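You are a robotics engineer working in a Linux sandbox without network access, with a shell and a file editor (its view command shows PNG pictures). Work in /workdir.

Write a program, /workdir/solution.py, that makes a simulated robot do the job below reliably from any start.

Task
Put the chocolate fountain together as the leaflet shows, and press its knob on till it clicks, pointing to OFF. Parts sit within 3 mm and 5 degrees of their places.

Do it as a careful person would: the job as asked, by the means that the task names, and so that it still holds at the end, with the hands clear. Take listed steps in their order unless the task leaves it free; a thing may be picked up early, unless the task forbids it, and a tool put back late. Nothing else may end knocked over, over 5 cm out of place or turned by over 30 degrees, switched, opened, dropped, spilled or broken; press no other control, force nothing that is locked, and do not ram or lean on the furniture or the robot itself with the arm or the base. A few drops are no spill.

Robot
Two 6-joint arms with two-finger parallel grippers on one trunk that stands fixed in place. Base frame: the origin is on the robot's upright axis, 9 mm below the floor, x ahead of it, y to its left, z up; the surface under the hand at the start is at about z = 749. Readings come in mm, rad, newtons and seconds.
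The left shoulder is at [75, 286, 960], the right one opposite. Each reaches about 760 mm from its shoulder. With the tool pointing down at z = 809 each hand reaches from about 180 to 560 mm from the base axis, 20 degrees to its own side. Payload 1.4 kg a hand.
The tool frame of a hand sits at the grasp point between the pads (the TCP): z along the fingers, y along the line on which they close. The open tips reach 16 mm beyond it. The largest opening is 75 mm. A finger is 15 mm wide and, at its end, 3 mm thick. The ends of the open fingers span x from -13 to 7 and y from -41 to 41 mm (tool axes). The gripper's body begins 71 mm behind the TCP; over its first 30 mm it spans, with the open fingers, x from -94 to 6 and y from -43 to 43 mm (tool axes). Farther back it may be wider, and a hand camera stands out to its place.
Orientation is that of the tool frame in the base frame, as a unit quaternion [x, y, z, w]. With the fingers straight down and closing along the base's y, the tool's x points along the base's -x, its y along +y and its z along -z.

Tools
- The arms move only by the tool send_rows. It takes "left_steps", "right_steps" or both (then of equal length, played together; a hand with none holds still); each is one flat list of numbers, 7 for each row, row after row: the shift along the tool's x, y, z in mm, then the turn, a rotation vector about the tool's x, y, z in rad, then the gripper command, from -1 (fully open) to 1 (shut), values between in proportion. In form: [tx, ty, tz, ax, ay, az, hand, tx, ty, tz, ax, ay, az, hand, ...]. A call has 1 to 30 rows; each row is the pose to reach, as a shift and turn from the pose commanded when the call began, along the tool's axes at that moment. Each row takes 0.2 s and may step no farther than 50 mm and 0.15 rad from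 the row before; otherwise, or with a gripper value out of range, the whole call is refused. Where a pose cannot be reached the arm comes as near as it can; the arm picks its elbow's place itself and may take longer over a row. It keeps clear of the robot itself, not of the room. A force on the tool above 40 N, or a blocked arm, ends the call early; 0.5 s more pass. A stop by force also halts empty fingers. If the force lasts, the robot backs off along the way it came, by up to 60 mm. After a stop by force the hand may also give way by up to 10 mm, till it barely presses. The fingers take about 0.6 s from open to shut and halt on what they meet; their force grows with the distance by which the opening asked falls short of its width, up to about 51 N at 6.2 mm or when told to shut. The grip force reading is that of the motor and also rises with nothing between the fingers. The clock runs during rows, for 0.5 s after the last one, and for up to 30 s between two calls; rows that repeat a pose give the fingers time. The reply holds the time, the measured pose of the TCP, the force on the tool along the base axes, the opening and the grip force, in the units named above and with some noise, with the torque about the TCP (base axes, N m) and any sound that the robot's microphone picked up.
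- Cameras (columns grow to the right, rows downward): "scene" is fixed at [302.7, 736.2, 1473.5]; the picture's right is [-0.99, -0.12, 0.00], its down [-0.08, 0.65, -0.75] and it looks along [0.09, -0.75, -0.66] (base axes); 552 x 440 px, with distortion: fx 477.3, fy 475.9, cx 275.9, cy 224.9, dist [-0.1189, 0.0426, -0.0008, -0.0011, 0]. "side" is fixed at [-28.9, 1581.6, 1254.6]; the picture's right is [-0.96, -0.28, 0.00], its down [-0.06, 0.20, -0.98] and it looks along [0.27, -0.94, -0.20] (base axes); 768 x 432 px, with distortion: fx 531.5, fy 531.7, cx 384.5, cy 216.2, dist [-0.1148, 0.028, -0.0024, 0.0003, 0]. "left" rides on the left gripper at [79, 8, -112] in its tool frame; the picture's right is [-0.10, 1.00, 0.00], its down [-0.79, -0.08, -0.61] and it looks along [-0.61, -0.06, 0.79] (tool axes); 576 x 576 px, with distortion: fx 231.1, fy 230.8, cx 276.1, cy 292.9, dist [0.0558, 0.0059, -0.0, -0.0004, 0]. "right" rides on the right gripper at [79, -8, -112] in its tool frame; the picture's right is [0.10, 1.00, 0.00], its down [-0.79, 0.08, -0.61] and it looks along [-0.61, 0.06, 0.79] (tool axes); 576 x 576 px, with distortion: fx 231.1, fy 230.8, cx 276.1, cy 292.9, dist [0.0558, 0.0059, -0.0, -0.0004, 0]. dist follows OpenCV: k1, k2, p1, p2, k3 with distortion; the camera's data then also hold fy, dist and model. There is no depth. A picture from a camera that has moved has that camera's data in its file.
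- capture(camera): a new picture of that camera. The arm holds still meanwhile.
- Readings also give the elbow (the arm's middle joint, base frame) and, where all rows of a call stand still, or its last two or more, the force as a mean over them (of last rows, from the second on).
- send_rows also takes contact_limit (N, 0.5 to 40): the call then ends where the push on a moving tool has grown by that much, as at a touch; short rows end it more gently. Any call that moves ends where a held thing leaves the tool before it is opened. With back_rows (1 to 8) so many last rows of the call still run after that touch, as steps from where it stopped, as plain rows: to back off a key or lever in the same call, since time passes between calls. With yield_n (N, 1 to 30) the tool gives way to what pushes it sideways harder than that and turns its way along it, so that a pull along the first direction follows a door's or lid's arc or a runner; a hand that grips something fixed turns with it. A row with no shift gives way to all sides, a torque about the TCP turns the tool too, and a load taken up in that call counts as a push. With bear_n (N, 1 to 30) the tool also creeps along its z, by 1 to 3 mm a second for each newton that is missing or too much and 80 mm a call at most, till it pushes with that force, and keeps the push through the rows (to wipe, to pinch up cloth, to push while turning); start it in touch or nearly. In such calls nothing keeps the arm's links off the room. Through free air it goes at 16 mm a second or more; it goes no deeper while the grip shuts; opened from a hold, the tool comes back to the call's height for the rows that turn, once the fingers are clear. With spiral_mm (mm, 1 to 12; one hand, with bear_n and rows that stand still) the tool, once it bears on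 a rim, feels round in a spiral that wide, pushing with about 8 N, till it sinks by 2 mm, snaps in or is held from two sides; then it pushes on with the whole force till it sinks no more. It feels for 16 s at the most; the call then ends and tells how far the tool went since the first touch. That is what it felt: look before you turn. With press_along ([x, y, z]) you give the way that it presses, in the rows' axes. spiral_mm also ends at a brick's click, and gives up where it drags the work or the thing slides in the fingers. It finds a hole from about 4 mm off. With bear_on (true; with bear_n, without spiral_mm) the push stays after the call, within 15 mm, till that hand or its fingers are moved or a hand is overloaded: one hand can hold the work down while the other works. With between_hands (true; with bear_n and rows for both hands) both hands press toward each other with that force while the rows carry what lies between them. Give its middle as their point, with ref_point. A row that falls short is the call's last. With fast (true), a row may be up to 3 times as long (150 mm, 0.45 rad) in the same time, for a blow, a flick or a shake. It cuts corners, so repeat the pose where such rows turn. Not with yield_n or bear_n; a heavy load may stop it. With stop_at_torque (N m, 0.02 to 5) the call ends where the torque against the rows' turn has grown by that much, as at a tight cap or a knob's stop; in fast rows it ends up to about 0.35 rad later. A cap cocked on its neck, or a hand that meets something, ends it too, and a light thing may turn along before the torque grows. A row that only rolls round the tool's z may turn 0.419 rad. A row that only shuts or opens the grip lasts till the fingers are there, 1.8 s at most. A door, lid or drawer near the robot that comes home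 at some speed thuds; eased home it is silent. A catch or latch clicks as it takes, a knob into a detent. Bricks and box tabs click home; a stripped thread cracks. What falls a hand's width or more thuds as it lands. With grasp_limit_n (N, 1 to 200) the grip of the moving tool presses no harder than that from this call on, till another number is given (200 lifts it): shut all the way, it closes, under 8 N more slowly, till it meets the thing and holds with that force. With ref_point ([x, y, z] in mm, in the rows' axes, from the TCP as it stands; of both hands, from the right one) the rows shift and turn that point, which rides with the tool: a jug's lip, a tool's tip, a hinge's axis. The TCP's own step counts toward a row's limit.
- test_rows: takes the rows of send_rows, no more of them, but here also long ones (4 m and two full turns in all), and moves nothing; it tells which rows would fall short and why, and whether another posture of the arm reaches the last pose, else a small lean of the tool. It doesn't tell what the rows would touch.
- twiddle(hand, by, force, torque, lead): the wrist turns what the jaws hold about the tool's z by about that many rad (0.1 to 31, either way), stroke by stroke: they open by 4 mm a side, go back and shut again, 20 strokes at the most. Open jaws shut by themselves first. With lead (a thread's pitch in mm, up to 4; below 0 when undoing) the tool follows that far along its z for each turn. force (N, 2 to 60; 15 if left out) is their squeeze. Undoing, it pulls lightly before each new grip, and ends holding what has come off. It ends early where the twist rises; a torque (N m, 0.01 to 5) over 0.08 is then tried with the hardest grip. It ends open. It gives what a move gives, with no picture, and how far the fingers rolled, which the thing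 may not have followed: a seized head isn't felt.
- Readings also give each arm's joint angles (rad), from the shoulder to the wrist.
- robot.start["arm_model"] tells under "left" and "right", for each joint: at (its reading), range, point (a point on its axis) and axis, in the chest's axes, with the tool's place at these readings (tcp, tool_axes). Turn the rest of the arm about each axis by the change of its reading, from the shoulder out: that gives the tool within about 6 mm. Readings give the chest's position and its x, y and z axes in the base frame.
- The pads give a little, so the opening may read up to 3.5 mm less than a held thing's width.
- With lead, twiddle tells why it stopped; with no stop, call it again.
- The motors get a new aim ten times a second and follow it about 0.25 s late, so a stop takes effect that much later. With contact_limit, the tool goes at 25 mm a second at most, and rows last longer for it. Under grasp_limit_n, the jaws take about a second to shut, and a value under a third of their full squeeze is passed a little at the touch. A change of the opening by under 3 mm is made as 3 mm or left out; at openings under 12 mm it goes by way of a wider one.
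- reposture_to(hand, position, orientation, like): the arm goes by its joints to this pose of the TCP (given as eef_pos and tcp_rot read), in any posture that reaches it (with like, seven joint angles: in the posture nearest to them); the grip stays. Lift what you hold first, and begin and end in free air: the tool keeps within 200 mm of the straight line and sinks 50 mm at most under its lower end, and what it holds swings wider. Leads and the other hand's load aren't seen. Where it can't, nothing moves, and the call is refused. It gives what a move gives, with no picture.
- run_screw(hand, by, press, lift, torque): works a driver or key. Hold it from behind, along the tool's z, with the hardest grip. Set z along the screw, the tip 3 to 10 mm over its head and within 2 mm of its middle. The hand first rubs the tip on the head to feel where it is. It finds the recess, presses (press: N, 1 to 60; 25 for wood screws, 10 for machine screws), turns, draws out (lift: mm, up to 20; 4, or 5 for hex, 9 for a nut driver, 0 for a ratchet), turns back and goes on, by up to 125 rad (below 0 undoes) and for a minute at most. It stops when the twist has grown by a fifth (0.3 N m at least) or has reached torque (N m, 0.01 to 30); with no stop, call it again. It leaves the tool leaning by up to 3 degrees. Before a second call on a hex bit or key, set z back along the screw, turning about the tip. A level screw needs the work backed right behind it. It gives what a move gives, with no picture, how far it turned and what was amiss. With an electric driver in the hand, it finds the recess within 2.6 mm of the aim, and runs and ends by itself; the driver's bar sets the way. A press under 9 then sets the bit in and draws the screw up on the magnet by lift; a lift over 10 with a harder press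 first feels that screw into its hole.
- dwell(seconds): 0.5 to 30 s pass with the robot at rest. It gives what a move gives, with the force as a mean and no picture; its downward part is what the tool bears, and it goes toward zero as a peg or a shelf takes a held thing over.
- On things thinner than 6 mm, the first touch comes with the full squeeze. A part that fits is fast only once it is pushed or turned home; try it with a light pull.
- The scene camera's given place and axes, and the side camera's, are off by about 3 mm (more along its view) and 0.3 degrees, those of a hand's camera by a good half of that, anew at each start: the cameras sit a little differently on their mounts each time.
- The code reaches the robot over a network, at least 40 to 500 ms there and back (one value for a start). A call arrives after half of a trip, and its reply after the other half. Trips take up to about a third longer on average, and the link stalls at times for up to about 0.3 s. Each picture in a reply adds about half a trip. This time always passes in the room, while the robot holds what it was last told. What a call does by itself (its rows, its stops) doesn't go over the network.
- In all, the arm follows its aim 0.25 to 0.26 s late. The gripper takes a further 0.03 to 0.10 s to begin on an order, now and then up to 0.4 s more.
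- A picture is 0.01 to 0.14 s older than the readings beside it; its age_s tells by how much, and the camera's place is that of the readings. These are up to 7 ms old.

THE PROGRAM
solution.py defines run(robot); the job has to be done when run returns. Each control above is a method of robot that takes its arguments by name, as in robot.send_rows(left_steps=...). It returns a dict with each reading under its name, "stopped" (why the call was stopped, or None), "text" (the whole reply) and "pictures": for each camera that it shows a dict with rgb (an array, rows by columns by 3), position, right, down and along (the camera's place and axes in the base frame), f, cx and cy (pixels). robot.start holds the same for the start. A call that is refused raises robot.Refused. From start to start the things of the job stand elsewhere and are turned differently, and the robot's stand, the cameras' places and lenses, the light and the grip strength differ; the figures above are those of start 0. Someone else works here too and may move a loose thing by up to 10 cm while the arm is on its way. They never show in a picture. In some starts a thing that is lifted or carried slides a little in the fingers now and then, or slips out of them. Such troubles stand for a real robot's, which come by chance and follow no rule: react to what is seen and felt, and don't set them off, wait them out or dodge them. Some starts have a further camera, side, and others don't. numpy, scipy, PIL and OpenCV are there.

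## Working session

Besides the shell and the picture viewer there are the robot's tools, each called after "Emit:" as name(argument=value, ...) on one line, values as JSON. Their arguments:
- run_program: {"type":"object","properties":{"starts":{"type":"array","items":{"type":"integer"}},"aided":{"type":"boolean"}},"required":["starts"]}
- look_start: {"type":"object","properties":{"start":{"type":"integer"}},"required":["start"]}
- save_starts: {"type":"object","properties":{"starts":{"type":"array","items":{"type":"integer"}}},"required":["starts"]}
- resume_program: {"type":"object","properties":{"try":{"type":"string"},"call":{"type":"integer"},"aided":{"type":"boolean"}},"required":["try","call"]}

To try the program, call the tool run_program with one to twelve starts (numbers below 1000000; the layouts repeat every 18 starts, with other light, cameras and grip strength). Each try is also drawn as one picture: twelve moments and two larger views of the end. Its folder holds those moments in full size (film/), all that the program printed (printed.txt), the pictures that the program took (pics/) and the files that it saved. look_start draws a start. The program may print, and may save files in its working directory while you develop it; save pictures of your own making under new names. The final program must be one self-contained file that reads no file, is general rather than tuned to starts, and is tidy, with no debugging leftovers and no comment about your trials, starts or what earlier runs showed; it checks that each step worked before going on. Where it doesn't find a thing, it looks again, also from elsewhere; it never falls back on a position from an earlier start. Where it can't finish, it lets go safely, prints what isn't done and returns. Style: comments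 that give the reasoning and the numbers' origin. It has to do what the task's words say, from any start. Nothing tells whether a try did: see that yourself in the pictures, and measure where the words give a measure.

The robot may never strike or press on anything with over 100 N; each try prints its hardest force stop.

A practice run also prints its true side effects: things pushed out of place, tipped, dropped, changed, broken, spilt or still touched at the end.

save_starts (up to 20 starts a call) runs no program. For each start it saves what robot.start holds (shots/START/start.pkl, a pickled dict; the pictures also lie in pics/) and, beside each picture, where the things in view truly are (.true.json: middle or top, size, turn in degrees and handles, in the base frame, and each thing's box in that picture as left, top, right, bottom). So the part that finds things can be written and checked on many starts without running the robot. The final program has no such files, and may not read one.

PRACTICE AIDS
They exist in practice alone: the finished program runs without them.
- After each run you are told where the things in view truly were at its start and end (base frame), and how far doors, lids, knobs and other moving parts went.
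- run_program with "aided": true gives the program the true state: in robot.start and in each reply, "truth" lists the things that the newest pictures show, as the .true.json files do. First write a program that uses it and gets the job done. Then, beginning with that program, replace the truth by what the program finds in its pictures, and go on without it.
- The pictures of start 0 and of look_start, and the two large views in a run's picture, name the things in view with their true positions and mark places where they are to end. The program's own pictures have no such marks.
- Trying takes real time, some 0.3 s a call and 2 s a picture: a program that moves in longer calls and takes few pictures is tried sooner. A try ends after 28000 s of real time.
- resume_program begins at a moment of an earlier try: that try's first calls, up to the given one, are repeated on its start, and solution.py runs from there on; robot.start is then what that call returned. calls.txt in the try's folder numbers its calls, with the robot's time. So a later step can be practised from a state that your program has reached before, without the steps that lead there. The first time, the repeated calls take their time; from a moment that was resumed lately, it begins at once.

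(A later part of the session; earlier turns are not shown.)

```bash
cd /workdir; cat src/a_geometry.py src/b_parts.py src/c_arm.py
```

```text
import contextlib
import copy
import itertools

import cv2
import numpy as np
from scipy.spatial import ConvexHull
from scipy.spatial.transform import Rotation

UP = np.array([0.0, 0.0, 1.0])
SIDES = ("left", "right")
OTHER = {"left": "right", "right": "left"}


class Trouble(Exception):
    """A step did not work out; the caller looks again and decides what to do."""


# ---------------------------------------------------------------- poses (4 x 4, mm and rad)

def turn(axis, angle):
    """Rotation about x, y or z (axis 0, 1, 2); angle may be an array."""
    angle = np.asarray(angle, float)
    R = np.zeros(angle.shape + (3, 3))
    i, j = (axis + 1) % 3, (axis + 2) % 3
    R[..., axis, axis] = 1
    R[..., i, i] = R[..., j, j] = np.cos(angle)
    R[..., j, i] = np.sin(angle)
    R[..., i, j] = -R[..., j, i]
    return R


def rotation(vector):
    return Rotation.from_rotvec(vector).as_matrix()


def rotvec(R):
    return Rotation.from_matrix(R).as_rotvec()


def pose(p=(0, 0, 0), R=np.eye(3)):
    p = np.asarray(p, float)
    T = np.zeros(np.broadcast_shapes(p.shape[:-1], R.shape[:-2]) + (4, 4))
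    T[..., :3, :3], T[..., :3, 3], T[..., 3, 3] = R, p, 1
    return T


def inverse(T):
    R = np.swapaxes(T[..., :3, :3], -1, -2)
    return pose(-(R @ T[..., :3, 3:])[..., 0], R)


def apply(T, points):
    """Points (n, 3) or (3,) through one pose, or (n, 3) through k poses to (k, n, 3)."""
    points = np.asarray(points, float)
    if T.ndim == 2:
        return points @ T[:3, :3].T + T[:3, 3]
    return points @ np.swapaxes(T[:, :3, :3], 1, 2) + T[:, None, :3, 3]


def shifted(T, by):
    return pose(by) @ T


def spun(T, point, angle):
    """A pose turned about the vertical through a point."""
    return pose(point, turn(2, angle)) @ shifted(T, -point)


def unit(v):
    return v / (np.linalg.norm(v, axis=-1, keepdims=True) + 1e-12)


def wrap(angle):
    return (angle + np.pi) % (2 * np.pi) - np.pi


def heading(v):
    return np.arctan2(v[1], v[0])


def level(angle):
    return np.array([np.cos(angle), np.sin(angle), 0.0])


def swing(a, b):
    """The least rotation that takes direction a to direction b."""
    axis = np.cross(a, b)
    return rotation(unit(axis) * np.arctan2(np.linalg.norm(axis), a @ b))


def lean(T):
    """Degrees between a pose's z axis and the vertical."""
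    return np.degrees(np.arccos(np.clip(T[2, 2], -1, 1)))


def pointing(yaw, pitch):
    """Tool axes with the fingers raised by pitch degrees from straight down, toward heading yaw."""
    return turn(2, yaw) @ turn(1, np.pi - np.radians(pitch))


def first(row):
    return row[0]


HEADINGS = pose(R=turn(2, np.radians(np.arange(0, 360, 7.5))))


# ---------------------------------------------------------------- the arm
# Lengths and ranges are those of robot.start["arm_model"]. Joints are taken as (yaw, shoulder,
# elbow, wrist pitch, wrist yaw, roll) in the right arm's sense; the left arm reads mirrored.

ROOT = {"left": np.array([60.0, 300.0, 960.0]), "right": np.array([60.0, -300.0, 960.0])}
SHOULDER, UPPER_ARM, FOREARM, WRIST = 20.0, 264.0, 252.24, 74.0
FOREARM_BEND = 0.2402
WRIST_TO_TCP = np.array([44.0, 0.0, 166.3])
Q_LOW = np.array([-2.5, -1.536, 0.42, -1.536, -1.536, -2.059])  # the elbow stays short of straight
Q_HIGH = np.array([2.5, 2.059, 3.054, 1.536, 1.536, 2.059])


def joints_from_reading(side, angles):
    s = -1 if side == "left" else 1
    return np.array([s * angles[0], angles[1], angles[3], angles[4],
                     s * (angles[5] - np.pi / 2), s * angles[6]])


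def chain(side, q):
    """A point on each joint's axis, the axes and the tool's pose, for joints q (..., 6)."""
    Z = turn(2, q[..., 0])
    out, across = Z[..., 0], Z[..., 1]
    upper = q[..., 1:2]
    fore = upper + q[..., 2:3] - FOREARM_BEND
    hand = upper + q[..., 2:3] + q[..., 3:4]
    points = [ROOT[side] + 0 * out, ROOT[side] + SHOULDER * out]
    for length, angle in ((UPPER_ARM, upper), (FOREARM, fore), (WRIST, hand)):
        points.append(points[-1] + length * (np.sin(angle) * out + np.cos(angle) * UP))
    W = Z @ turn(1, hand[..., 0])
    R = W @ turn(0, q[..., 4]) @ turn(2, q[..., 5])
    axes = [Z[..., 2], across, across, across, W[..., 0], R[..., 2]]
    return np.stack(points + points[-1:], -2), np.stack(axes, -2), pose(points[-1] + R @ WRIST_TO_TCP, R)


def forward(side, q):
    return chain(side, q)[2]


def backward(side, T):
    """Joints for tool poses (..., 4, 4), elbow up. Beyond reach the elbow comes out straight."""
    w = T[..., :3, 3] - T[..., :3, :3] @ WRIST_TO_TCP - ROOT[side]
    yaw = np.arctan2(w[..., 1], w[..., 0])
    M = turn(2, -yaw) @ T[..., :3, :3]
    hand = (np.arctan2(M[..., 0, 2], M[..., 2, 2]) + 1) % (2 * np.pi) - 1
    r = np.hypot(w[..., 0], w[..., 1]) - SHOULDER - WRIST * np.sin(hand)
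    z = w[..., 2] - WRIST * np.cos(hand)
    bend = np.arccos(np.clip((r * r + z * z - UPPER_ARM ** 2 - FOREARM ** 2) / (2 * UPPER_ARM * FOREARM), -1, 1))
    upper = np.arctan2(r, z) - np.arctan2(FOREARM * np.sin(bend), UPPER_ARM + FOREARM * np.cos(bend))
    elbow = bend + FOREARM_BEND
    return np.stack([yaw, upper, elbow, hand - upper - elbow, -np.arcsin(np.clip(M[..., 1, 2], -1, 1)),
                     np.arctan2(M[..., 1, 0], M[..., 1, 1])], -1)


def joint_room(q):
    """How far (rad) the joint nearest to its limit is from it; below zero is out of reach."""
    return np.minimum(q - Q_LOW, Q_HIGH - q).min(-1)


def jacobian(side, q, point):
    """6 x 6: shift (mm) of a point that rides with the tool, and the tool's turn, for each rad."""
    points, axes, _ = chain(side, q)
    return np.vstack([np.cross(axes, point - points).T, axes.T])


def joint_loads(side, q, load):
    """N m that the arm's own weight and a load (kg, place in the tool frame) put on each joint."""
    points, axes, T = chain(side, q)
    hand, along = points[..., 4, :], T[..., :3, 2]
    masses = [(1, 1.47, points[..., 1:3, :].mean(-2)), (2, 0.98, points[..., 2:4, :].mean(-2)),  # usual for such arms
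              (3, 0.47, hand - 55 * axes[..., 4, :]), (4, 0.4, hand + 5 * along), (5, 0.7, hand + 75 * along),
              (5, load[0], T[..., :3, :3] @ load[1] + T[..., :3, 3])]
    lever = sum((np.arange(6) <= last)[:, None] * kg * (at[..., None, :] - points) for last, kg, at in masses)
    return 9.81e-3 * (axes[..., 1] * lever[..., 0] - axes[..., 0] * lever[..., 1])
# ---------------------------------------------------------------- the parts and the hand

class Shape:
    """A part in its own frame: origin in the middle of its foot, z up its axis.

    outline: (radius, height, how sharp a ring it shows there) along its section; blocks: (low, high) corners of
    what is not round; bulk: the section to keep clear of, where that is not the outline.
    """

    CELL, BORDER = 0.5, 64.0

    def __init__(self, outline, kg=0.0, blocks=(), bulk=None):
        self.outline = np.array(outline, float)
        self.blocks = [np.array(b, float) for b in blocks]
        self.bulk = np.array(bulk or outline, float)[:, :2]
        self.kg = kg
        self.radius = self.bulk[:, 0].max()
        self.height = max([self.bulk[:, 1].max()] + [b[1, 2] for b in self.blocks])
        self.span = max([self.radius] + [np.hypot(*np.abs(b[:, :2]).max(0)) for b in self.blocks])
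        free = np.ones((int((self.height + 2 * self.BORDER) / self.CELL),
                        int((self.radius + self.BORDER) / self.CELL)), np.uint8)
        cv2.fillPoly(free, [np.round((self.bulk + [0, self.BORDER]) / self.CELL).astype(np.int32)], 0)
        self.field = self.CELL * (cv2.distanceTransform(free, cv2.DIST_L2, 5)
                                  - cv2.distanceTransform(1 - free, cv2.DIST_L2, 5))
        skin = []
        for a, b in zip(self.bulk, np.roll(self.bulk, -1, 0)):
            for r, z in np.linspace(a, b, int(np.linalg.norm(b - a) / 22) + 1, endpoint=False):
                around = np.linspace(0, 2 * np.pi, int(r / 3) + 4, endpoint=False)
                skin += [(r * np.cos(t), r * np.sin(t), z) for t in around]
        self.skin = np.array(skin + [corner for b in self.blocks for corner in itertools.product(*b.T)])
        self.lines = [np.array(pair) for b in self.blocks for pair in itertools.combinations(itertools.product(*b.T), 2)
                      if np.count_nonzero(np.subtract(*pair)) == 1]

    def distance(self, X):
        """From points in the part's frame to its surface; it tops out at BORDER."""
        rows = np.clip((X[:, 2] + self.BORDER) / self.CELL + 0.5, 0, self.field.shape[0] - 1).astype(int)
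        cols = np.clip(np.hypot(X[:, 0], X[:, 1]) / self.CELL + 0.5, 0, self.field.shape[1] - 1).astype(int)
        return np.min([self.field[rows, cols]] + [box_distance(X, *b) for b in self.blocks], 0)

    def hides(self, X, eye):
        """Which points lie behind the part for an eye (all in the part's frame)."""
        d = unit(eye - X)[:, None] + 1e-9
        x, y, z = (X[:, None, i] for i in range(3))
        (r0, z0), (r1, z1) = self.outline[:-1, :2].T, self.outline[1:, :2].T
        flat = z0 == z1
        t = (z0 - z) / d[..., 2]
        r = np.hypot(x + t * d[..., 0], y + t * d[..., 1])
        hit = flat & (t > 0.3) & ((r - r0) * (r - r1) < 0)
        # Every other stretch of the outline is a cone; the ray meets it where a t^2 + 2 b t + c = 0.
        taper = (r1 - r0) / (z1 - z0 + flat)
        radius, growth = r0 + taper * (z - z0), taper * d[..., 2]
        a = d[..., 0] ** 2 + d[..., 1] ** 2 - growth ** 2
        b = x * d[..., 0] + y * d[..., 1] - radius * growth
        square = b * b - a * (x * x + y * y - radius ** 2)
        for sign in (-1, 1):
            t = (sign * np.sqrt(np.maximum(square, 0)) - b) / a
            hit |= ~flat & (square > 1e-3) & (t > 0.3) & ((z + t * d[..., 2] - z0) * (z + t * d[..., 2] - z1) <= 0)
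        return np.any([hit.any(1)] + [behind_planes(X, eye, box_planes(*b)) for b in self.blocks], 0)

    def edges(self, eye, focal):
        """Points some 4 pixels apart on the edges that an eye sees, their directions, and their sharpness."""
        pitch = 4 * np.linalg.norm(eye) / focal
        off_axis, X, along, trust = np.hypot(*eye[:2]), [], [], []
        lines = [(a, b, 1.0) for a, b in self.lines]
        for (r, z, sharp), (r1, z1, _) in zip(self.outline, np.roll(self.outline, -1, 0)):
            if sharp:
                ring = turn(2, np.linspace(0, 2 * np.pi, int(np.clip(2 * np.pi * r / pitch, 10, 70)), endpoint=False))
                X += [r * ring[..., 0] + z * UP]
                along += [ring[..., 1]]
                trust += [sharp] * len(ring)
            graze = (r + (r1 - r) / max(z1 - z, 1e-9) * (eye[2] - z)) / off_axis
            if z1 > z + 5 and abs(graze) < 1:  # a wall, seen edge-on at two places
                for out in (level(heading(eye) + sign * np.arccos(graze)) for sign in (-1, 1)):
                    lines.append((r * out + z * UP, r1 * out + z1 * UP, 1.0))
        for a, b, sharp in lines:
            n = int(np.clip(np.linalg.norm(np.cross(b - a, unit(eye - a))) / pitch, 1, 14))
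            X += [a + (np.arange(n)[:, None] + 0.5) / n * (b - a)]
            along += [np.tile(unit(b - a), (n, 1))]
            trust += [sharp] * n
        shown = ~self.hides(np.vstack(X), eye)
        return np.vstack(X)[shown], np.vstack(along)[shown], np.array(trust)[shown]


def box_planes(low, high):
    return np.block([[np.eye(3), -high[:, None]], [-np.eye(3), low[:, None]]])


def behind_planes(X, eye, planes):
    """Which points a convex solid hides from an eye."""
    outside = X @ planes[:, :3].T + planes[:, 3]
    rate = (eye - X) @ planes[:, :3].T + 1e-9
    enters = np.where(rate < 0, -outside / rate, 0.003).max(1)
    return np.maximum(enters, 0.003) < np.where(rate > 0, -outside / rate, 1).min(1)


def ray_distance(X, eye, centres):
    """How near the line from each point to the eye comes to each centre: (points, centres)."""
    rays, to = X - eye, centres - eye
    length = (rays * rays).sum(1)[:, None]
    t = np.clip(rays @ to.T / length, 0, 1)
    return np.sqrt(np.maximum((to * to).sum(1) - 2 * t * (rays @ to.T) + t * t * length, 0))


def box_distance(X, low, high):
    d = np.maximum(low - X, X - high)
    return np.linalg.norm(np.maximum(d, 0), axis=-1) + np.minimum(d.max(-1), 0)


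def tube(h, kg):
    return Shape([(17.5, 0, 1), (21, 0, 1), (21, h - 30, 1), (17, h - 30, 1), (17, h - 1.5, 1), (15.5, h, 0),
                  (13.4, h, 1), (13.4, 14, 0), (17.5, 14, 0)], kg)


def tier(r, h, kg):
    return Shape([(r, 0, 1), (23, h - 13, 1), (23, h, 1), (17.4, h, 1), (17.4, h - 16, 0), (r - 4, 0, 0)], kg)


# Sizes in mm, from fitting these outlines to close pictures taken from many sides.
SHAPES = {
    "base": Shape([(0, 0, 0), (80, 0, 0.3), (73, 68, 0.4), (50, 73, 0), (17, 75, 1), (17, 95.5, 1), (15.5, 97, 0),
                   (4, 97, 0), (4, 128.2, 1), (0, 129, 0)], blocks=[((70, -36, 0), (160, 36, 30))]),
    "shaft": Shape([(0, 0, 0), (8, 0, 0), (8, 2, 1), (3, 2, 0), (3, 10, 0), (0, 10, 0)]),
    "peg": Shape([(0, 0, 0), (30, 0, 0), (30, 9, 1), (4, 10, 0), (4, 36, 0), (0, 36, 0)]),
    "basin": Shape([(17.5, 0, 1), (75, 0, 0), (93, 21, 0.6), (93, 40, 1), (89.5, 40, 1), (89.5, 21, 0), (74, 4, 0),
                    (17.5, 4, 1)], 0.25),
    "auger": Shape([(0, 0, 0), (11, 0, 1), (11, 34, 1), (5, 34, 0), (5, 192, 0), (0, 192, 0)], 0.03,
                   bulk=[(0, 0), (11, 0), (12, 34), (12, 188), (5, 192), (0, 192)]),
    "long tube": tube(100, 0.1),
    "large tier": tier(66, 36, 0.1),
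    "medium tube": tube(76, 0.07),
    "medium tier": tier(53, 32, 0.07),
    "short tube": tube(60, 0.05),
    "small tier": tier(40, 28, 0.04),
    "crown": Shape([(17.5, 0, 1), (21, 0, 1), (21, 18, 0), (28, 24, 1), (28, 36, 1), (24.8, 36, 1), (24.8, 25, 0),
                    (13.4, 20, 0), (13.4, 14, 0), (17.5, 14, 0)], 0.04),
    "knob": Shape([(0, 0, 0), (16, 0, 1), (15.5, 6.5, 0.7), (0, 8, 0)], 0.01,
                  blocks=[((-14.3, -5.4, 7), (14.3, 5.4, 23.7)), ((3, -1.5, 23), (12.5, 1.5, 24))]),  # its fin, its white mark
}
SHAFT_ON_BASE = pose((124, 0, 30))  # the base's x axis points along its panel
AUGER_ON_PEG = pose((0, 0, 10))

# Degrees by which a part can rest tipped over: on each side of its section's hull that bears it.
TIPPED = {"auger": [90], "long tube": [90, 180], "medium tube": [90, 180], "short tube": [90, 98, 180],
          "crown": [74, 180], "knob": [120, 180], "large tier": [180], "medium tier": [180], "small tier": [180]}


def tipped(name, degrees):
    """A part tipped that far, on a level top with its middle over the origin."""
    T = pose(R=turn(0, np.radians(degrees))) @ pose(-UP * SHAPES[name].height / 2)
    rings = (HEADINGS[:, None, :3, ::2] @ SHAPES[name].bulk[..., None]).reshape(-1, 3)
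    return shifted(T, -UP * apply(T, np.vstack([rings, SHAPES[name].skin]))[:, 2].min())


def middle(name, T):
    return apply(T, UP * SHAPES[name].height / 2)


# The robot, measured in its own cameras' pictures. The trunk is a plate and a mast.
TRUNK = [((-80, -440, 790), (165, 440, 853)), ((-70, -35, 850), (0, 35, 1500))]
FINGER = np.unique(ConvexHull([(x, y, z) for z, back, thick in ((17.5, -5, 5), (-50, -94, 23), (-69, -94, 27))
                               for x in (back, 9) for y in (-1, thick)]).equations.round(5), axis=0)
WRIST_BALLS = np.array([(-44, 0, z, 30) for z in (-110, -130, -150, -175)] + [(-85, 0, -100, 16)]  # motors
                       + [(x, 0, -124, 10) for x in (0, 20, 40, 60)]  # the camera's stalk
                       + [(89.5, y, -122.5, 14.5) for y in (-12, 0, 12)])  # the camera


def hand_balls(gap):
    """The hand as balls (x, y, z, radius) in the tool frame."""
    balls = []
    for z in (16, 11, 6, -1, -8, -15, -25, -35, -47, -60):
        back = np.interp(-z, [-16, -6, 15, 35, 50], [-3, -13, -35, -60, -92])
        rib = np.interp(-z, [-16, -6, 15, 35, 69], [3, 4, 8, 15, 25]) / 2
        edge = np.interp(-z, [-16, 25, 60], [3, 7, 16]) / 2  # a finger thins toward its slanted edge
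        for x, r in np.linspace((7.5 - rib, rib), (back + edge, edge), int((7.5 - back) / 14) + 2):
            balls += [(x, s * (gap / 2 + r), min(z, 14.5), r) for s in (-1, 1)]
    balls += [(x, y, -77, 11) for x in np.linspace(-82, -4, 5) for y in np.linspace(-33, 33, 5)]  # rack plate
    return np.vstack([balls, WRIST_BALLS])


def hand_planes(gap):
    """The two fingers and the rack plate as convex solids in the tool frame."""
    finger = FINGER @ pose((0, -gap / 2, 0))
    return [finger, finger * [1, -1, 1, 1], box_planes(np.array([-94, -50, -90]), np.array([8, 50, -60]))]


def link_balls(points, axes):
    """Upper arm, forearm and wrist as balls, for k postures: centres (k, n, 3) and radii."""
    shoulder, elbow, wrist, hand = (points[:, i] for i in (1, 2, 3, 4))
    centres = [shoulder + t * (elbow - shoulder) for t in (0.4, 0.6, 0.8, 1)]
    centres += [elbow + t * (wrist - elbow) for t in (0.2, 0.4, 0.6, 0.8, 1)]
    centres += [hand - 62 * axes[:, 4], (hand + wrist) / 2 - 40 * axes[:, 4]]
    return np.stack(centres, 1), np.array([45, 45, 45, 55, 70, 62, 52, 45, 42, 35, 35], float)




# ---------------------------------------------------------------- driving a soft arm with friction

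class Arm:
    """One arm, driven joint by joint in the frame of its own readings.

    A joint stays where it is until its aim is farther off than friction over stiffness: its lag.
    So a long move leads each aim by that lag. The last millimetres are made by shaking the aims
    to and fro by a little over the lag, less and less, which leaves each joint in the middle.
    """

    STIFFNESS = np.array([80.0, 80.0, 80.0, 10.0, 10.0, 10.0])  # N m/rad: torque read over aim error
    LAG = np.array([0.005, 0.022, 0.016, 0.019, 0.013, 0.011])  # rad: aim less reading in slow sweeps
    DROOP = np.array([0, 0.0045, 0.0013, 0.0015, 0, 0])  # rad: reading less aim after shaking ...
    RISE = np.array([0, 0.0004, 0, 0, 0, 0])  # ... and this much less for each N m of the arm's own weight
    SHAKE = LAG * [1, 1, -1, 1, -1, -1]  # with these signs the joints' swings nearly cancel at the tool
    EMPTY = (0.0, np.zeros(3))

    def __init__(self, robot, side, arms):
        self.robot, self.side, self.arms = robot, side, arms
        self.clicks = 0
        self.note(robot.start)
        self.aim = self.q.copy()
        self.grip = -1.0
        self.load = self.EMPTY  # kg, and where in the tool frame; below zero, the hand presses down
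        self.trim = np.zeros(6)  # what the joints were last seen to hang beyond that
        self.travelled = np.zeros(6)

    def note(self, reply):
        """Joint readings are rounded to 0.1 degree, the TCP's to 0.1 mm: let the TCP refine them."""
        side = self.side
        self.reply = reply
        q = joints_from_reading(side, reply[side + "_joint angles"])
        T = forward(side, q)
        R = Rotation.from_quat(reply[side + "_tcp_rot"]).as_matrix()
        miss = np.r_[reply[side + "_eef_pos"] - T[:3, 3], rotvec(R @ T[:3, :3].T)]
        scale = np.array([0.06] * 3 + [0.0006] * 3)
        J = jacobian(side, q, T[:3, 3]) / scale[:, None]
        self.q = q + np.linalg.solve(J.T @ J + np.eye(6) / 0.0006 ** 2, J.T @ (miss / scale))
        self.gap = reply[side + "_finger_gap"]
        self.clicks += any(sound in str(reply.get("heard")) for sound in ("click", "snap"))
        self.force = np.array(reply[side + "_wrist_force"])

    def resting(self, q):
        """The aim under which joints at q feel no pull."""
        droop = self.trim + self.DROOP - self.RISE * joint_loads(self.side, q, self.EMPTY)
        return q - droop - give(self.side, q, self.load)

    def send(self, aims):
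        """Plays joint aims as rows, split where a step is over a row's 50 mm or 0.15 rad."""
        rows, last = [], self.aim
        for aim in np.clip(aims, Q_LOW + 0.005, Q_HIGH - 0.005):
            step = inverse(forward(self.side, last)) @ forward(self.side, aim)
            n = int(max(np.linalg.norm(step[:3, 3]) / 46, np.linalg.norm(rotvec(step[:3, :3])) / 0.13)) + 1
            rows += [last + (aim - last) * (k + 1) / n for k in range(n)]
            last = aim
        while rows:
            steps = inverse(forward(self.side, self.aim)) @ forward(self.side, np.array(rows[:30]))
            turns = rotvec(steps[:, :3, :3])
            wide = np.nonzero(np.linalg.norm(turns, axis=1) > 1.5)[0]  # rotation vectors stretch beyond
            n = wide[0] if len(wide) else len(steps)
            flat = np.c_[steps[:n, :3, 3], turns[:n], np.full(n, self.grip)].ravel().tolist()
            try:
                self.note(self.robot.send_rows(**{self.side + "_steps": flat}))
            except self.robot.Refused as refusal:
                raise Trouble(f"the {self.side} arm refused to move: {refusal}") from None
            self.aim, rows = rows[n - 1], rows[n:]
            if self.reply["stopped"] or "out of reach" in self.reply["text"]:
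                why, other = self.reply["stopped"] or "out of reach", self.arms[OTHER[self.side]]
                if self.reply["stopped"]:  # that also makes the other hand aim at where it is
                    other.aim = other.q.copy()
                self.regain_aim()
                raise Trouble(f"the {self.side} arm was stopped: {why}")

    def regain_aim(self):
        """A call that ends early leaves the aim unknown; only reposture_to sets it outright."""
        for rise in (0, 8, 20, 40):
            self.aim = backward(self.side, shifted(forward(self.side, self.resting(self.q)), rise * UP))
            T = forward(self.side, self.aim)
            try:
                self.note(self.robot.reposture_to(
                    hand=self.side, position=T[:3, 3].tolist(), like=self.reply[self.side + "_joint angles"],
                    orientation=Rotation.from_matrix(T[:3, :3]).as_quat().tolist()))
                return
            except self.robot.Refused:
                self.aim = self.resting(self.q)

    def follow(self, path):
        """Takes the joints along path (one row each) and leaves them at rest at its end."""
        steps = np.diff(np.vstack([self.q, path]), axis=0)
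        travel = np.abs(steps).sum(0)
        self.travelled = self.travelled + travel
        self.trim = self.trim * np.exp(-travel.max() / 0.5)
        # A joint with next to no way to go is not led: it would only jump past its place.
        aims = self.resting(path) + 0.9 * self.LAG * np.sign(steps) * (travel > 0.003)
        self.send(np.vstack([aims, aims[-1], aims[-1], self.resting(path[-1])]))

    def shake(self, path, joints=1, swings=9, free=True):
        """Shakes the joints along path (two rows each), then lets the shaking die away at its end."""
        size = np.r_[np.full(len(path) - 1, 1.6), np.linspace(1.7, 1.0, swings)]
        path = np.vstack([path] + [path[-1]] * (swings - 1))
        rest = self.resting(path)
        swung = rest + (size * (-1) ** np.arange(len(size))[::-1])[:, None] * self.SHAKE * joints
        self.travelled = self.travelled + np.abs(path[-1] - self.q) + 0.005 * joints
        self.send(np.stack([swung, rest], 1).reshape(-1, 6))
        if free:
            self.trim = self.trim + 0.6 * np.clip(self.q - path[-1], -0.012, 0.012) * joints

    def set_gap(self, mm):
        self.grip = float(np.clip(1 - mm / 37.5, -1, 1))
        self.send([self.aim] * 2)


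def give(side, q, load):
    """How far the joints give under a load."""
    return (joint_loads(side, q, load) - joint_loads(side, q, Arm.EMPTY)) / Arm.STIFFNESS
```

```bash
cd /workdir; cat src/d_world.py src/f_plan.py
```

```text
# ---------------------------------------------------------------- what is believed to be where

class World:
    """A Kalman filter over a tree of frames: table, parts, cameras and the two arms.

    The hands are up to 6 degrees from where they are read, so every picture also calibrates the
    arm that took it: its mount, each joint's offset, its sag under weight, and its play, which is
    drawn afresh whenever the joint moves. A frame has six unknowns: a shift and a turn away from
    its anchor, both along its parent's axes.
    """

    PLAY = np.array([0.002, 0.001, 0.001, 0.002, 0.0025, 0.0025])  # rad left over once the rest is fitted

    def __init__(self, arms, pictures):
        self.arms = arms
        self.x, self.P = np.zeros(0), np.zeros((0, 0))
        self.slot, self.parent, self.anchor = {}, {}, {}
        self.travelled = {side: np.zeros(6) for side in SIDES}
        self.unseen = 205.0  # the height of the tallest part that has yet to be found
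        self.covered = np.zeros((0, 2))
        self.put("table", None, pose(740 * UP), [0, 0, 10, 0, 0, 0])
        for side in SIDES:
            self.put(side + " root", None, pose(ROOT[side]), [10, 8, 8, 0.012, 0.02, 0.005])
            self.reset(side + " offsets", [0.02, 0.02, 0.03, 0.06, 0.06, 0.04])
            self.reset(side + " sag", [0, 0.0007, 0.001, 0.004, 0.004, 0.004])
            self.x[self.slot[side + " sag"]] = [0, 0.001, 0.0005, 0.008, 0.008, 0.008]  # rad for each N m
            self.reset(side + " play", self.PLAY)
            mount = inverse(forward(side, arms[side].q)) @ camera_pose(pictures[side])
            self.put(side + " camera", side, mount, [1.2] * 3 + [0.003] * 3)
        for name in set(pictures) - set(SIDES):
            self.put(name + " camera", None, camera_pose(pictures[name]), [3] * 3 + [0.005] * 3)
        self.first_doubt = self.P.copy()

    def relax(self, share):
        """Gives the calibration a share of its first doubt back, so that a bad match does not stick."""
        n = len(self.first_doubt)
        self.P[:n, :n] += share ** 2 * self.first_doubt

    def reset(self, name, doubt):
        if name not in self.slot:
            self.slot[name] = slice(len(self.x), len(self.x) + 6)
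            self.x, self.P = np.pad(self.x, (0, 6)), np.pad(self.P, (0, 6))
        s = self.slot[name]
        self.x[s] = self.P[s] = self.P[:, s] = 0
        self.loosen(name, doubt)

    def loosen(self, name, doubt):
        self.P[self.slot[name], self.slot[name]] += np.diag(np.square(doubt))

    def put(self, name, parent, at, doubt):
        self.parent[name], self.anchor[name] = parent, at
        self.reset(name, doubt)

    def renew_play(self, arms):
        for side in SIDES:
            s = self.slot[side + " play"]
            kept = np.exp(-np.abs(arms[side].travelled - self.travelled[side]) / 0.01)
            self.travelled[side] = arms[side].travelled
            self.x[s] *= kept
            self.P[s] *= kept[:, None]
            self.P[:, s] *= kept
            self.loosen(side + " play", self.PLAY * np.sqrt(1 - kept ** 2))

    def local(self, name):
        x, at = self.x[self.slot[name]], self.anchor[name]
        return pose(at[:3, 3] + x[:3], rotation(x[3:]) @ at[:3, :3])

    def frame(self, name, arms=None):
        """A frame's pose, and its motion (shift at the origin, turn) for each unknown: 6 x n."""
        if name is None:
            return np.eye(4), np.zeros((6, len(self.x)))
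        if name in SIDES:
            arm = (arms or self.arms)[name]
            A = self.frame(name + " root")[1]
            points, axes, T = self.links(name, arm.q, arm.load)
            motion = np.vstack([np.cross(points, axes).T, axes.T])
            A[:, self.slot[name + " offsets"]] = A[:, self.slot[name + " play"]] = motion
            A[:, self.slot[name + " sag"]] = motion * joint_loads(name, arm.q, arm.load)
            return T, A
        above, A = self.frame(self.parent[name], arms)
        T, R = above @ self.local(name), above[:3, :3]
        A[:, self.slot[name]] = np.block([[R, np.cross(T[:3, 3], R.T).T], [0 * R, R]])
        return T, A

    def where(self, name):
        return self.frame(name)[0]

    def mount(self, side):
        return self.local(side + " camera")

    def parts(self):
        return [name for name in SHAPES if self.bottom(name) in self.parent]

    def bottom(self, name):
        """The lowest part of the stack that a part is in."""
        return self.bottom(self.parent[name]) if self.parent.get(name) in SHAPES else name

    def stack(self, bottom):
        return [name for name in SHAPES if self.bottom(name) == bottom]

    def held_by(self, parent):
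        return [name for name in self.parts() if self.parent[name] == parent]

    def poses(self):
        return {name: self.where(name) for name in self.parts()}

    def patch(self, more=np.zeros((0, 2))):
        """The sides of the patch of table on which parts have been seen."""
        for name in self.held_by("table"):
            self.covered = np.vstack([self.covered, apply(self.where(name), SHAPES[name].skin)[:, :2]])
            self.covered = self.covered[ConvexHull(self.covered).vertices]
        return ConvexHull(np.vstack([self.covered, more])).equations

    def fence(self):
        """The same with the robot's own plate taken in."""
        return self.patch(list(itertools.product(*np.transpose(TRUNK[0])[:2])))

    def joint_error(self, side, q, load=None):
        offsets, sag, play = (self.x[self.slot[side + kind]] for kind in (" offsets", " sag", " play"))
        return offsets + play + sag * joint_loads(side, q, load or self.arms[side].load)

    def links(self, side, q, load=None):
        """Like chain, but where the arm truly is when its joints read q."""
        points, axes, T = chain(side, q + self.joint_error(side, q, load))
        G = self.local(side + " root") @ pose(-ROOT[side])
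        return apply(G, points), axes @ G[:3, :3].T, G @ T

    def joints(self, side, T):
        """What the joints have to read for the tool to be truly at T."""
        true = backward(side, pose(ROOT[side]) @ inverse(self.local(side + " root")) @ T)
        q = true - self.joint_error(side, true - self.x[self.slot[side + " offsets"]])
        return true - self.joint_error(side, q)


def camera_pose(picture):
    axes = np.array([picture["right"], picture["down"], picture["along"]], float).T
    return pose(picture["position"], Rotation.from_matrix(axes).as_matrix())
# ---------------------------------------------------------------- keeping clear

PARK = np.array([0, -0.7, 1.4, 1.1, 0, 0])  # folded back, high over its own shoulder


class Room:
    """How near one arm, with what it holds, comes to everything else."""

    PACE = np.array([450.0, 450.0, 350.0, 220.0, 170.0, 120.0])  # about the mm that the hand goes per rad

    def __init__(self, world, side, gap=None, without=(), moved=None, other=(), floors=()):
        """moved: poses that replace the believed ones; other: postures that the other arm has yet to take;
        floors: what the fingertips are meant to come close to, so that their room there counts manyfold."""
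        self.world, self.side, self.floors = world, side, floors
        self.hand = hand_balls(world.arms[side].gap if gap is None else gap)
        self.balls = self.hand.copy()
        held = [name for name in world.held_by(side) if name not in without and name not in (moved or {})]
        for name in held:
            skin = apply(world.local(name), SHAPES[name].skin)
            self.balls = np.vstack([self.balls, np.c_[skin, np.zeros(len(skin))]])
        poses = {**world.poses(), **(moved or {})}
        self.things = {name: T for name, T in poses.items() if name not in [*without, *held]}
        points, axes, T = world.links(OTHER[side], np.array([world.arms[OTHER[side]].q, *other]))
        centres, radii = link_balls(points, axes)
        rough = np.array([(-10, 0, -15, 55), (-45, 0, -70, 75), (-44, 0, -150, 50), (60, 0, -122, 50)], float)
        self.other = (np.concatenate([centres, apply(T, rough[:, :3])], 1).reshape(-1, 3),
                      np.tile(np.r_[radii, rough[:, 3]], len(T)))
        self.fence, self.table = world.fence(), world.where("table")[2, 3]

    def clearance(self, q):
        """Millimetres of free room (60 at most) for each of the postures q (k, 6)."""
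        if len(q) > 400:
            return np.concatenate([self.clearance(q[i:i + 400]) for i in range(0, len(q), 400)])
        points, axes, T = self.world.links(self.side, q)
        centres, radii = link_balls(points, axes)
        X = np.concatenate([apply(T, self.balls[:, :3]), centres], 1).reshape(-1, 3)
        fold = np.tile(np.r_[np.interp(self.balls[:, 2], [-30, 0, 15], [1, 3, 10]), np.ones(len(radii))], len(q))
        radii = np.tile(np.r_[self.balls[:, 3], radii], len(q))
        above = X[:, 2] - self.table
        # The leaflet (265 mm high, leaning back) and other people's things begin 35 mm outside the parts.
        inside = -(X[:, :2] @ self.fence[:, :2].T + self.fence[:, 2]).max(1)
        centres, others = self.other
        apart = (X * X).sum(1)[:, None] - 2 * X @ centres.T + (centres * centres).sum(1)
        d = np.min([np.maximum(inside + 35 + 0.35 * above, above - 275), (np.sqrt(np.maximum(apart, 0)) - others).min(1)]
                   + [box_distance(X, *np.array(box)) for box in TRUNK], 0) - radii

        def count(name, which, distance):
            room = distance - radii[which]
            d[which] = np.minimum(d[which], (room + 2) * fold[which] - 2 if name in self.floors else room)

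        count("table", slice(None), above - self.world.unseen)
        for name, at in self.things.items():
            shape = SHAPES[name]
            near = np.nonzero(np.abs(X - middle(name, at)).max(1) < np.hypot(shape.span, shape.height / 2) + 90)[0]
            local = apply(inverse(at), X[near])
            beyond = box_distance(local, np.array([-shape.span] * 2 + [0]), np.array([shape.span] * 2 + [shape.height]))
            count(name, near, np.maximum(shape.distance(local), beyond))
        return np.minimum(d.reshape(len(q), -1).min(1), np.minimum(3 * guard(self.side, q, self.hand), 60))

    def in_sight(self, eye, point):
        """Whether nothing hides a point, but for the parts on whose axis it lies."""
        X = point + np.linspace(0.05, 1, 30)[:, None] * (eye - point)
        centres, radii = self.other
        hiding = [SHAPES[name].distance(apply(inverse(at), X)) for name, at in self.things.items()
                  if np.linalg.norm((middle(name, at) - point)[:2]) > 25]
        hiding += [box_distance(X, *np.array(box)) for box in TRUNK]
        return np.min(hiding) > 8 and (np.linalg.norm(X[10:, None] - centres, axis=2) > radii).all()

    def line(self, a, b, step):
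        n = int(np.linalg.norm((b - a) * self.PACE) / step) + 1
        return a + np.linspace(0, 1, n + 1)[1:, None] * (b - a)

    def route(self, start, goal):
        """A short way through joint space with 30 mm to spare, or less where it must.

        Trees are grown from both ends, first straight up, till they meet; then corners are cut.
        """
        ends = np.array([start, goal])
        spare, rng = self.clearance(ends), np.random.default_rng(0)

        def toward(a, b):
            """The postures on the line from a to b, as far as it is free."""
            q = self.line(a, b, 14)
            away = np.linalg.norm((q[:, None] - ends) * self.PACE, axis=2)
            needed = np.minimum(margin, (np.minimum(spare, 0.8 * spare) - 2 + margin / 300 * away).min(1))
            for i in range(0, len(q), 16):
                free = self.clearance(q[i:i + 16]) >= needed[i:i + 16]
                if not free.all():
                    return np.vstack([a, q[:i + free.argmin()]])
            return np.vstack([a, q])

        def grow(tree, target):
            branch = min(tree, key=lambda branch: np.linalg.norm((branch[-1] - target) * self.PACE))
            q = toward(branch[-1], target)
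            arrived = np.allclose(q[-1], target)
            tree.append(branch + [q[-1] if arrived else q[(len(q) - 1) * 3 // 4]])
            return arrived

        trees = [[start]], [[goal]]
        for k in range(900):
            margin, near = np.interp(k, [200, 600], [30, 12]), trees[k % 2][-1][-1]
            if k < 12:
                target = backward(self.side, shifted(forward(self.side, near), 40 * (k > 0) * UP))
            elif k % 14 < 2:
                target = PARK
            else:
                near = trees[k % 2][rng.integers(len(trees[k % 2]))][-1]
                target = near + (rng.normal(size=6) - [0, 0.6, 0.3, 0, 0, 0]) * rng.uniform(20, 160) / self.PACE
            grow(trees[k % 2], np.clip(target, Q_LOW + 0.04, Q_HIGH - 0.04))
            if grow(trees[1 - k % 2], trees[k % 2][-1][-1]):
                break
            trees[1 - k % 2].insert(0, trees[1 - k % 2].pop())
        else:
            raise Trouble(f"there is no free way for the {self.side} arm")
        way = trees[0][-1] + trees[1][-1][-2::-1]
        for k in range(4 * len(way) + 12):
            way = [way[0]] + [b for a, b in zip(way, way[1:]) if not np.allclose(a, b)]
            if len(way) < 3:
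                break
            i, j = np.sort(rng.choice(len(way) - 1, 2, replace=False))
            s, t = rng.random(2) * (k % 2)
            a, b = way[i] + s * (way[i + 1] - way[i]), way[j + 1] + t * (way[j] - way[j + 1])
            if np.allclose(toward(a, b)[-1], b):
                way[i + 1:j + 1] = a, b
        return np.array(way + [goal])


def guard(side, q, hand):
    """How far (mm) postures q stay from what the robot's own guard forbids, which goes by the readings:
    the hand near the plate, the upper arm or the pedestal, and the camera folded onto the wrist.
    The distances are those at which test_rows begins to object."""
    points, axes, T = chain(side, q)
    centres, radii = link_balls(points, axes)
    X = np.concatenate([apply(T, hand[:, :3]), centres[:, -3:]], 1)
    radii = np.r_[hand[:, 3] - 9 * (hand[:, 0] > 80), radii[-3:]]  # it takes the camera to be smaller
    shoulder, along = points[:, 1:2], unit(points[:, 2:3] - points[:, 1:2])
    off_arm = X - shoulder - along * np.clip(((X - shoulder) * along).sum(2, keepdims=True), 0, UPPER_ARM)
    off_pedestal = np.maximum(X - ROOT[side], [-np.inf, -np.inf, 0])
    room = np.min([box_distance(X, *np.array(TRUNK[0])) - 8, np.linalg.norm(off_arm, axis=2) - 58,
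                   np.linalg.norm(off_pedestal, axis=2) - 66], 0) - radii
    return np.minimum(room.min(1), 100 * np.maximum(1.0 - q[:, 4] * np.sign(q[:, 5]), 1.8 - np.abs(q[:, 5])))


# ---------------------------------------------------------------- choosing a grasp

BACK_OFF = pose((0, 0, -55))
HARDEST_PRESS = 30.0  # N; push fits take up to 25


class Grasp:
    """The tool's pose in a part's frame, with the width held and the opening to come with."""

    def __init__(self, pitch, on_part, on_pad, width, gap, cost=0.0):
        R = pointing(0.0, pitch)
        self.hold = pose(on_part - R @ on_pad, R)
        self.pitch, self.width, self.gap, self.cost = pitch, width, gap, cost


def by_the_tips(pitch, floor, *rest):
    """A grasp that keeps the fingertips, which span x from -8 to 8, above a height on the part."""
    x = 2.5 + 5 * np.clip(pitch / 40, -1, 1)
    dip = max((corner - x) * np.sin(np.radians(pitch)) for corner in (-8, 8))
    return Grasp(pitch, (floor + dip) * UP, (x, 0, 16), *rest)


def grasps(name):
    """The pitch is reckoned from the part's own axis; the steepest are for parts that lie or stand on their heads."""
    h, steep = SHAPES[name].height, np.r_[-165:-44:15, 90:181:15]
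    if name == "base":  # by the boss that carries the basin
        return [by_the_tips(p, 79, 34, 70, abs(p - 25) / 40) for p in range(0, 56, 5)]
    if name == "basin":  # by the rim, with the finger inside just short of the sloping floor
        return [Grasp(p, (0, s * 91.2, 31), (0, 0, 6), 3.5, 30, abs(p - 35) / 30) for p in range(-20, 56, 5) for s in (-1, 1)]
    if name == "auger":
        return ([Grasp(p, UP * z, (0, 0, -3), 23, 60, abs(p - 60) / 40 + abs(z - 110) / 100)
                 for p in range(30, 86, 5) for z in (110, 140, 165)]
                + [Grasp(p, UP * 110, (0, 0, 7), 23, 60, 5) for p in np.r_[-135:-44:15, 45:136:10]]
                + [Grasp(p, UP * 170, (0, 0, 7), 23, 60, 6) for p in range(80, 101, 5)])
    if name == "knob":  # best by the faces of its fin; its disc can be taken from any side
        return ([by_the_tips(p, 10, 12, 42, abs(p) / 80) for p in range(-40, 61, 5)]
                + [by_the_tips(p, 0, 32, 42, 1.5) for p in (-35, -30, -25, -15, 0, 15, 30, 40, 50)])
    if "tier" in name:  # by the collar, which is only 13 mm high: the tips stay 3 mm over the cone
        pitches = np.r_[-30:30:10, 30:65:2]
        lowest = 7.5 * np.abs(np.sin(np.radians(pitches))) + 10 * np.cos(np.radians(pitches))
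        width, gap = 46, 75
        usual = [Grasp(p, UP * (h - 10 + low), (0, 0, 6), width, gap, abs(p - 50) / 40) for p, low in zip(pitches, lowest)]
    else:  # the crown by its rim, a tube by its neck
        width, gap, depth = (56, 75, 7) if name == "crown" else (34, 62, 12)
        usual = [Grasp(p, UP * (h - depth), (0, 0, 3), width, gap, abs(p - 50) / 40) for p in np.r_[-40:20:10, 20:86:5, steep]]
    # At arm's length only the fingertips get there, with the camera just clear of the table.
    return usual + [Grasp(p, UP * (h - 5), (3, 0, 11), width, gap, 5) for p in range(52, 82, 2)]


def rate(world, name, T, rise, press=False, moved=None):
    """What it costs to take a part at T, or to leave it there, with room to lift it by rise:
    for each arm, each grasp and each of the HEADINGS by which that is spun about the part's axis."""
    options = grasps(name)
    tools = (T @ HEADINGS @ np.array([grasp.hold for grasp in options])[:, None]).reshape(-1, 4, 4)
    costs = []
    for side in SIDES:
        room = Room(world, side, options[0].gap, [name], moved, floors=["table"] + ["base", "shaft"] * press)
        postures = [world.joints(side, tools @ BACK_OFF)] + [world.joints(side, shifted(tools, h * UP)) for h in (rise, rise / 2, 0)]
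        room_left = np.min([joint_room(q) for q in postures], 0)
        spare = np.where(room_left > 0.04, 60.0, -99)
        if press:
            pressed = postures[-1] + give(side, postures[-1], (HARDEST_PRESS / 9.81, 13 * UP))
            spare[(guard(side, pressed, room.hand) < 2) | (joint_room(pressed) < 0.02)] = -99
        for q in postures[::-1]:
            ok = spare > -4
            if ok.any():
                spare[ok] = np.minimum(spare[ok], room.clearance(q[ok]))
        # The hand's model is a little too fat, so it may overlap things by a hair, at a high price.
        cost = (np.interp(spare, [-4, 3, 8, 15, 25], [60, 12, 4, 1.2, 0], left=np.inf)
                + 0.25 / np.clip(room_left, 0.01, 0.35) + 0.5 * (postures[-1][:, 4:] ** 2).sum(1))
        costs.append(cost.reshape(len(options), -1) + [[grasp.cost / 2] for grasp in options])
    return np.array(costs)


class Move:
    """The cheapest way to take a part and leave it, from the rates at both ends."""

    def __init__(self, name, source, target):
        options = grasps(name)
        if name in ("base", "knob"):  # not round, so they are left with the spin with which they were taken
            off_fin = np.outer([grasp.width == 12 for grasp in options], np.abs(HEADINGS[:, 0, 1]) > 0.01)
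            source = target = (source + target) / 2 + np.where(off_fin, np.inf, 0)
        total = source.min(2) + target.min(2)
        i = np.unravel_index(total.argmin(), total.shape)
        self.cost, self.side, self.grasp = total[i], SIDES[i[0]], options[i[1]]
        self.take, self.put = HEADINGS[source[i].argmin()], HEADINGS[target[i].argmin()]


def cheapest(name, rates):
    return Move(name, rates, rates).cost / 2


def free_spots(world, name, later):
    """Places on the table with room round them for a part, the handiest first and some way apart."""
    table, patch = world.where("table")[2, 3], world.patch()
    X = np.array([(x, y, table) for x in range(240, 620, 15) for y in range(-600, 600, 15)])
    room = np.minimum(-(X[:, :2] @ patch.T[:2] + patch[:, 2]).max(1) + 25, 130)
    for other, T in [*world.poses().items(), *(later or {}).items()]:
        if other != name:
            room = np.minimum(room, np.linalg.norm(X[:, None, :2] - apply(T, SHAPES[other].skin)[:, :2], axis=2).min(1))
    stretch = np.min([np.abs(np.linalg.norm((X - ROOT[side])[:, :2], axis=1) - 350) for side in SIDES], 0)
    merit = np.where(room > max(SHAPES[name].radius, SHAPES[name].height / 2 - 15) + 15,
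                     room - 0.3 * stretch - 0.3 * np.maximum(330 - X[:, 0], 0), -np.inf)
    while np.isfinite(merit.max()):
        best = X[merit.argmax()]
        merit[np.linalg.norm(X - best, axis=1) < 80] = -np.inf
        yield pose(best)


def halts(world, name, later):
    """Poses in which a part can be left on the table, with the rates for leaving it and for taking it again."""
    for place in itertools.islice(free_spots(world, name, later), 6):
        if name != "auger":  # too slender to be stood up without its peg
            leave = rate(world, name, place, 55)
            take = rate(world, name, place, 55, moved=later) if later else leave
            for k in range(len(HEADINGS) if name == "knob" else 1):
                yield place @ HEADINGS[k], np.roll(leave, -k, 2), np.roll(take, -k, 2)
        if lean(world.where(name)) > 30:
            for T in place @ HEADINGS[::6] @ tipped(name, TIPPED[name][0]):
                leave = rate(world, name, T, 55)
                yield T, leave, leave


def plan_carry(world, name, target, failed=(), later=None):
    """The next move for a part, and the pose on the table that it ends in, or None for its seat.

    target: the rates at its seat. Where no grasp serves well at both ends, the part is first set down
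    where it can be taken anew. With later (the poses of other parts by then) it has to be set down.
    Grasps like those of moves that have failed cost more.
    """
    source = rate(world, name, world.where(name), 55)
    for move in failed:
        source[SIDES.index(move.side)] += [[3.0 * (abs(grasp.pitch - move.grasp.pitch) < 8)] for grasp in grasps(name)]
    move, spot = Move(name, source, target), None
    least, enough = np.inf if later else move.cost, cheapest(name, source) + cheapest(name, target) + 12
    for T, leave, take in halts(world, name, later) if least > enough else ():
        if least <= enough and not np.allclose(middle(name, T), middle(name, spot)):
            break
        there, onward = Move(name, source, leave), Move(name, take, target)
        if there.cost + onward.cost + 5 < least:
            least, move, spot = there.cost + onward.cost + 5, there, T
    if np.isinf(least):
        raise Trouble(f"no grasp takes the {name} to its place")
    return move, spot


# ---------------------------------------------------------------- choosing where to look from

def plan_view(world, side, point, distance, slope, across=None, other=()):
    """Joints from which a hand's camera sees point, as near as may be from that distance, looking
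    down by slope degrees, and square to the heading across."""
    pitch, yaw, away, dip = (a.ravel() for a in np.meshgrid(
        np.radians(np.arange(-10, 91, 10)), np.radians(np.arange(-150, 151, 12.5)),
        distance * np.array([0.85, 1, 1.25, 1.6, 2]), np.radians([16, 28])))
    R = turn(2, yaw) @ turn(1, np.pi - pitch)
    mount = world.mount(side)
    # The fingers cover the picture's middle and what lies beyond it, so the point is put short of that.
    sight = (R @ mount[:3, :3] @ np.stack([0 * dip, -np.sin(dip), np.cos(dip)], 1)[..., None])[..., 0]
    eyes = point - away[:, None] * sight
    q = world.joints(side, pose(eyes - R @ mount[:3, 3], R))
    cost = (3 * np.log(away / distance) ** 2 + ((np.degrees(np.arcsin(-sight[:, 2])) - slope) / 25) ** 2
            + 0.15 * (q[:, 4:] ** 2).sum(1) + np.linalg.norm((q - world.arms[side].q) * Room.PACE, axis=1) / 1500)
    if across is not None:
        cost += 2 * (unit(sight[:, :2]) @ level(across)[:2]) ** 2
    order = np.argsort(cost)[joint_room(q[np.argsort(cost)]) > 0.12]
    room = Room(world, side, other=other)
    hidden = []
    for batch in np.array_split(order[:1500], 25):
        for i in batch[room.clearance(q[batch]) > 30] if len(batch) else ():
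            if room.in_sight(eyes[i], point):
                return q[i]
            hidden.append(q[i])
    if not hidden:
        raise Trouble(f"the {side} hand has no free view")
    return hidden[0]  # it still shows what lies round the point
```

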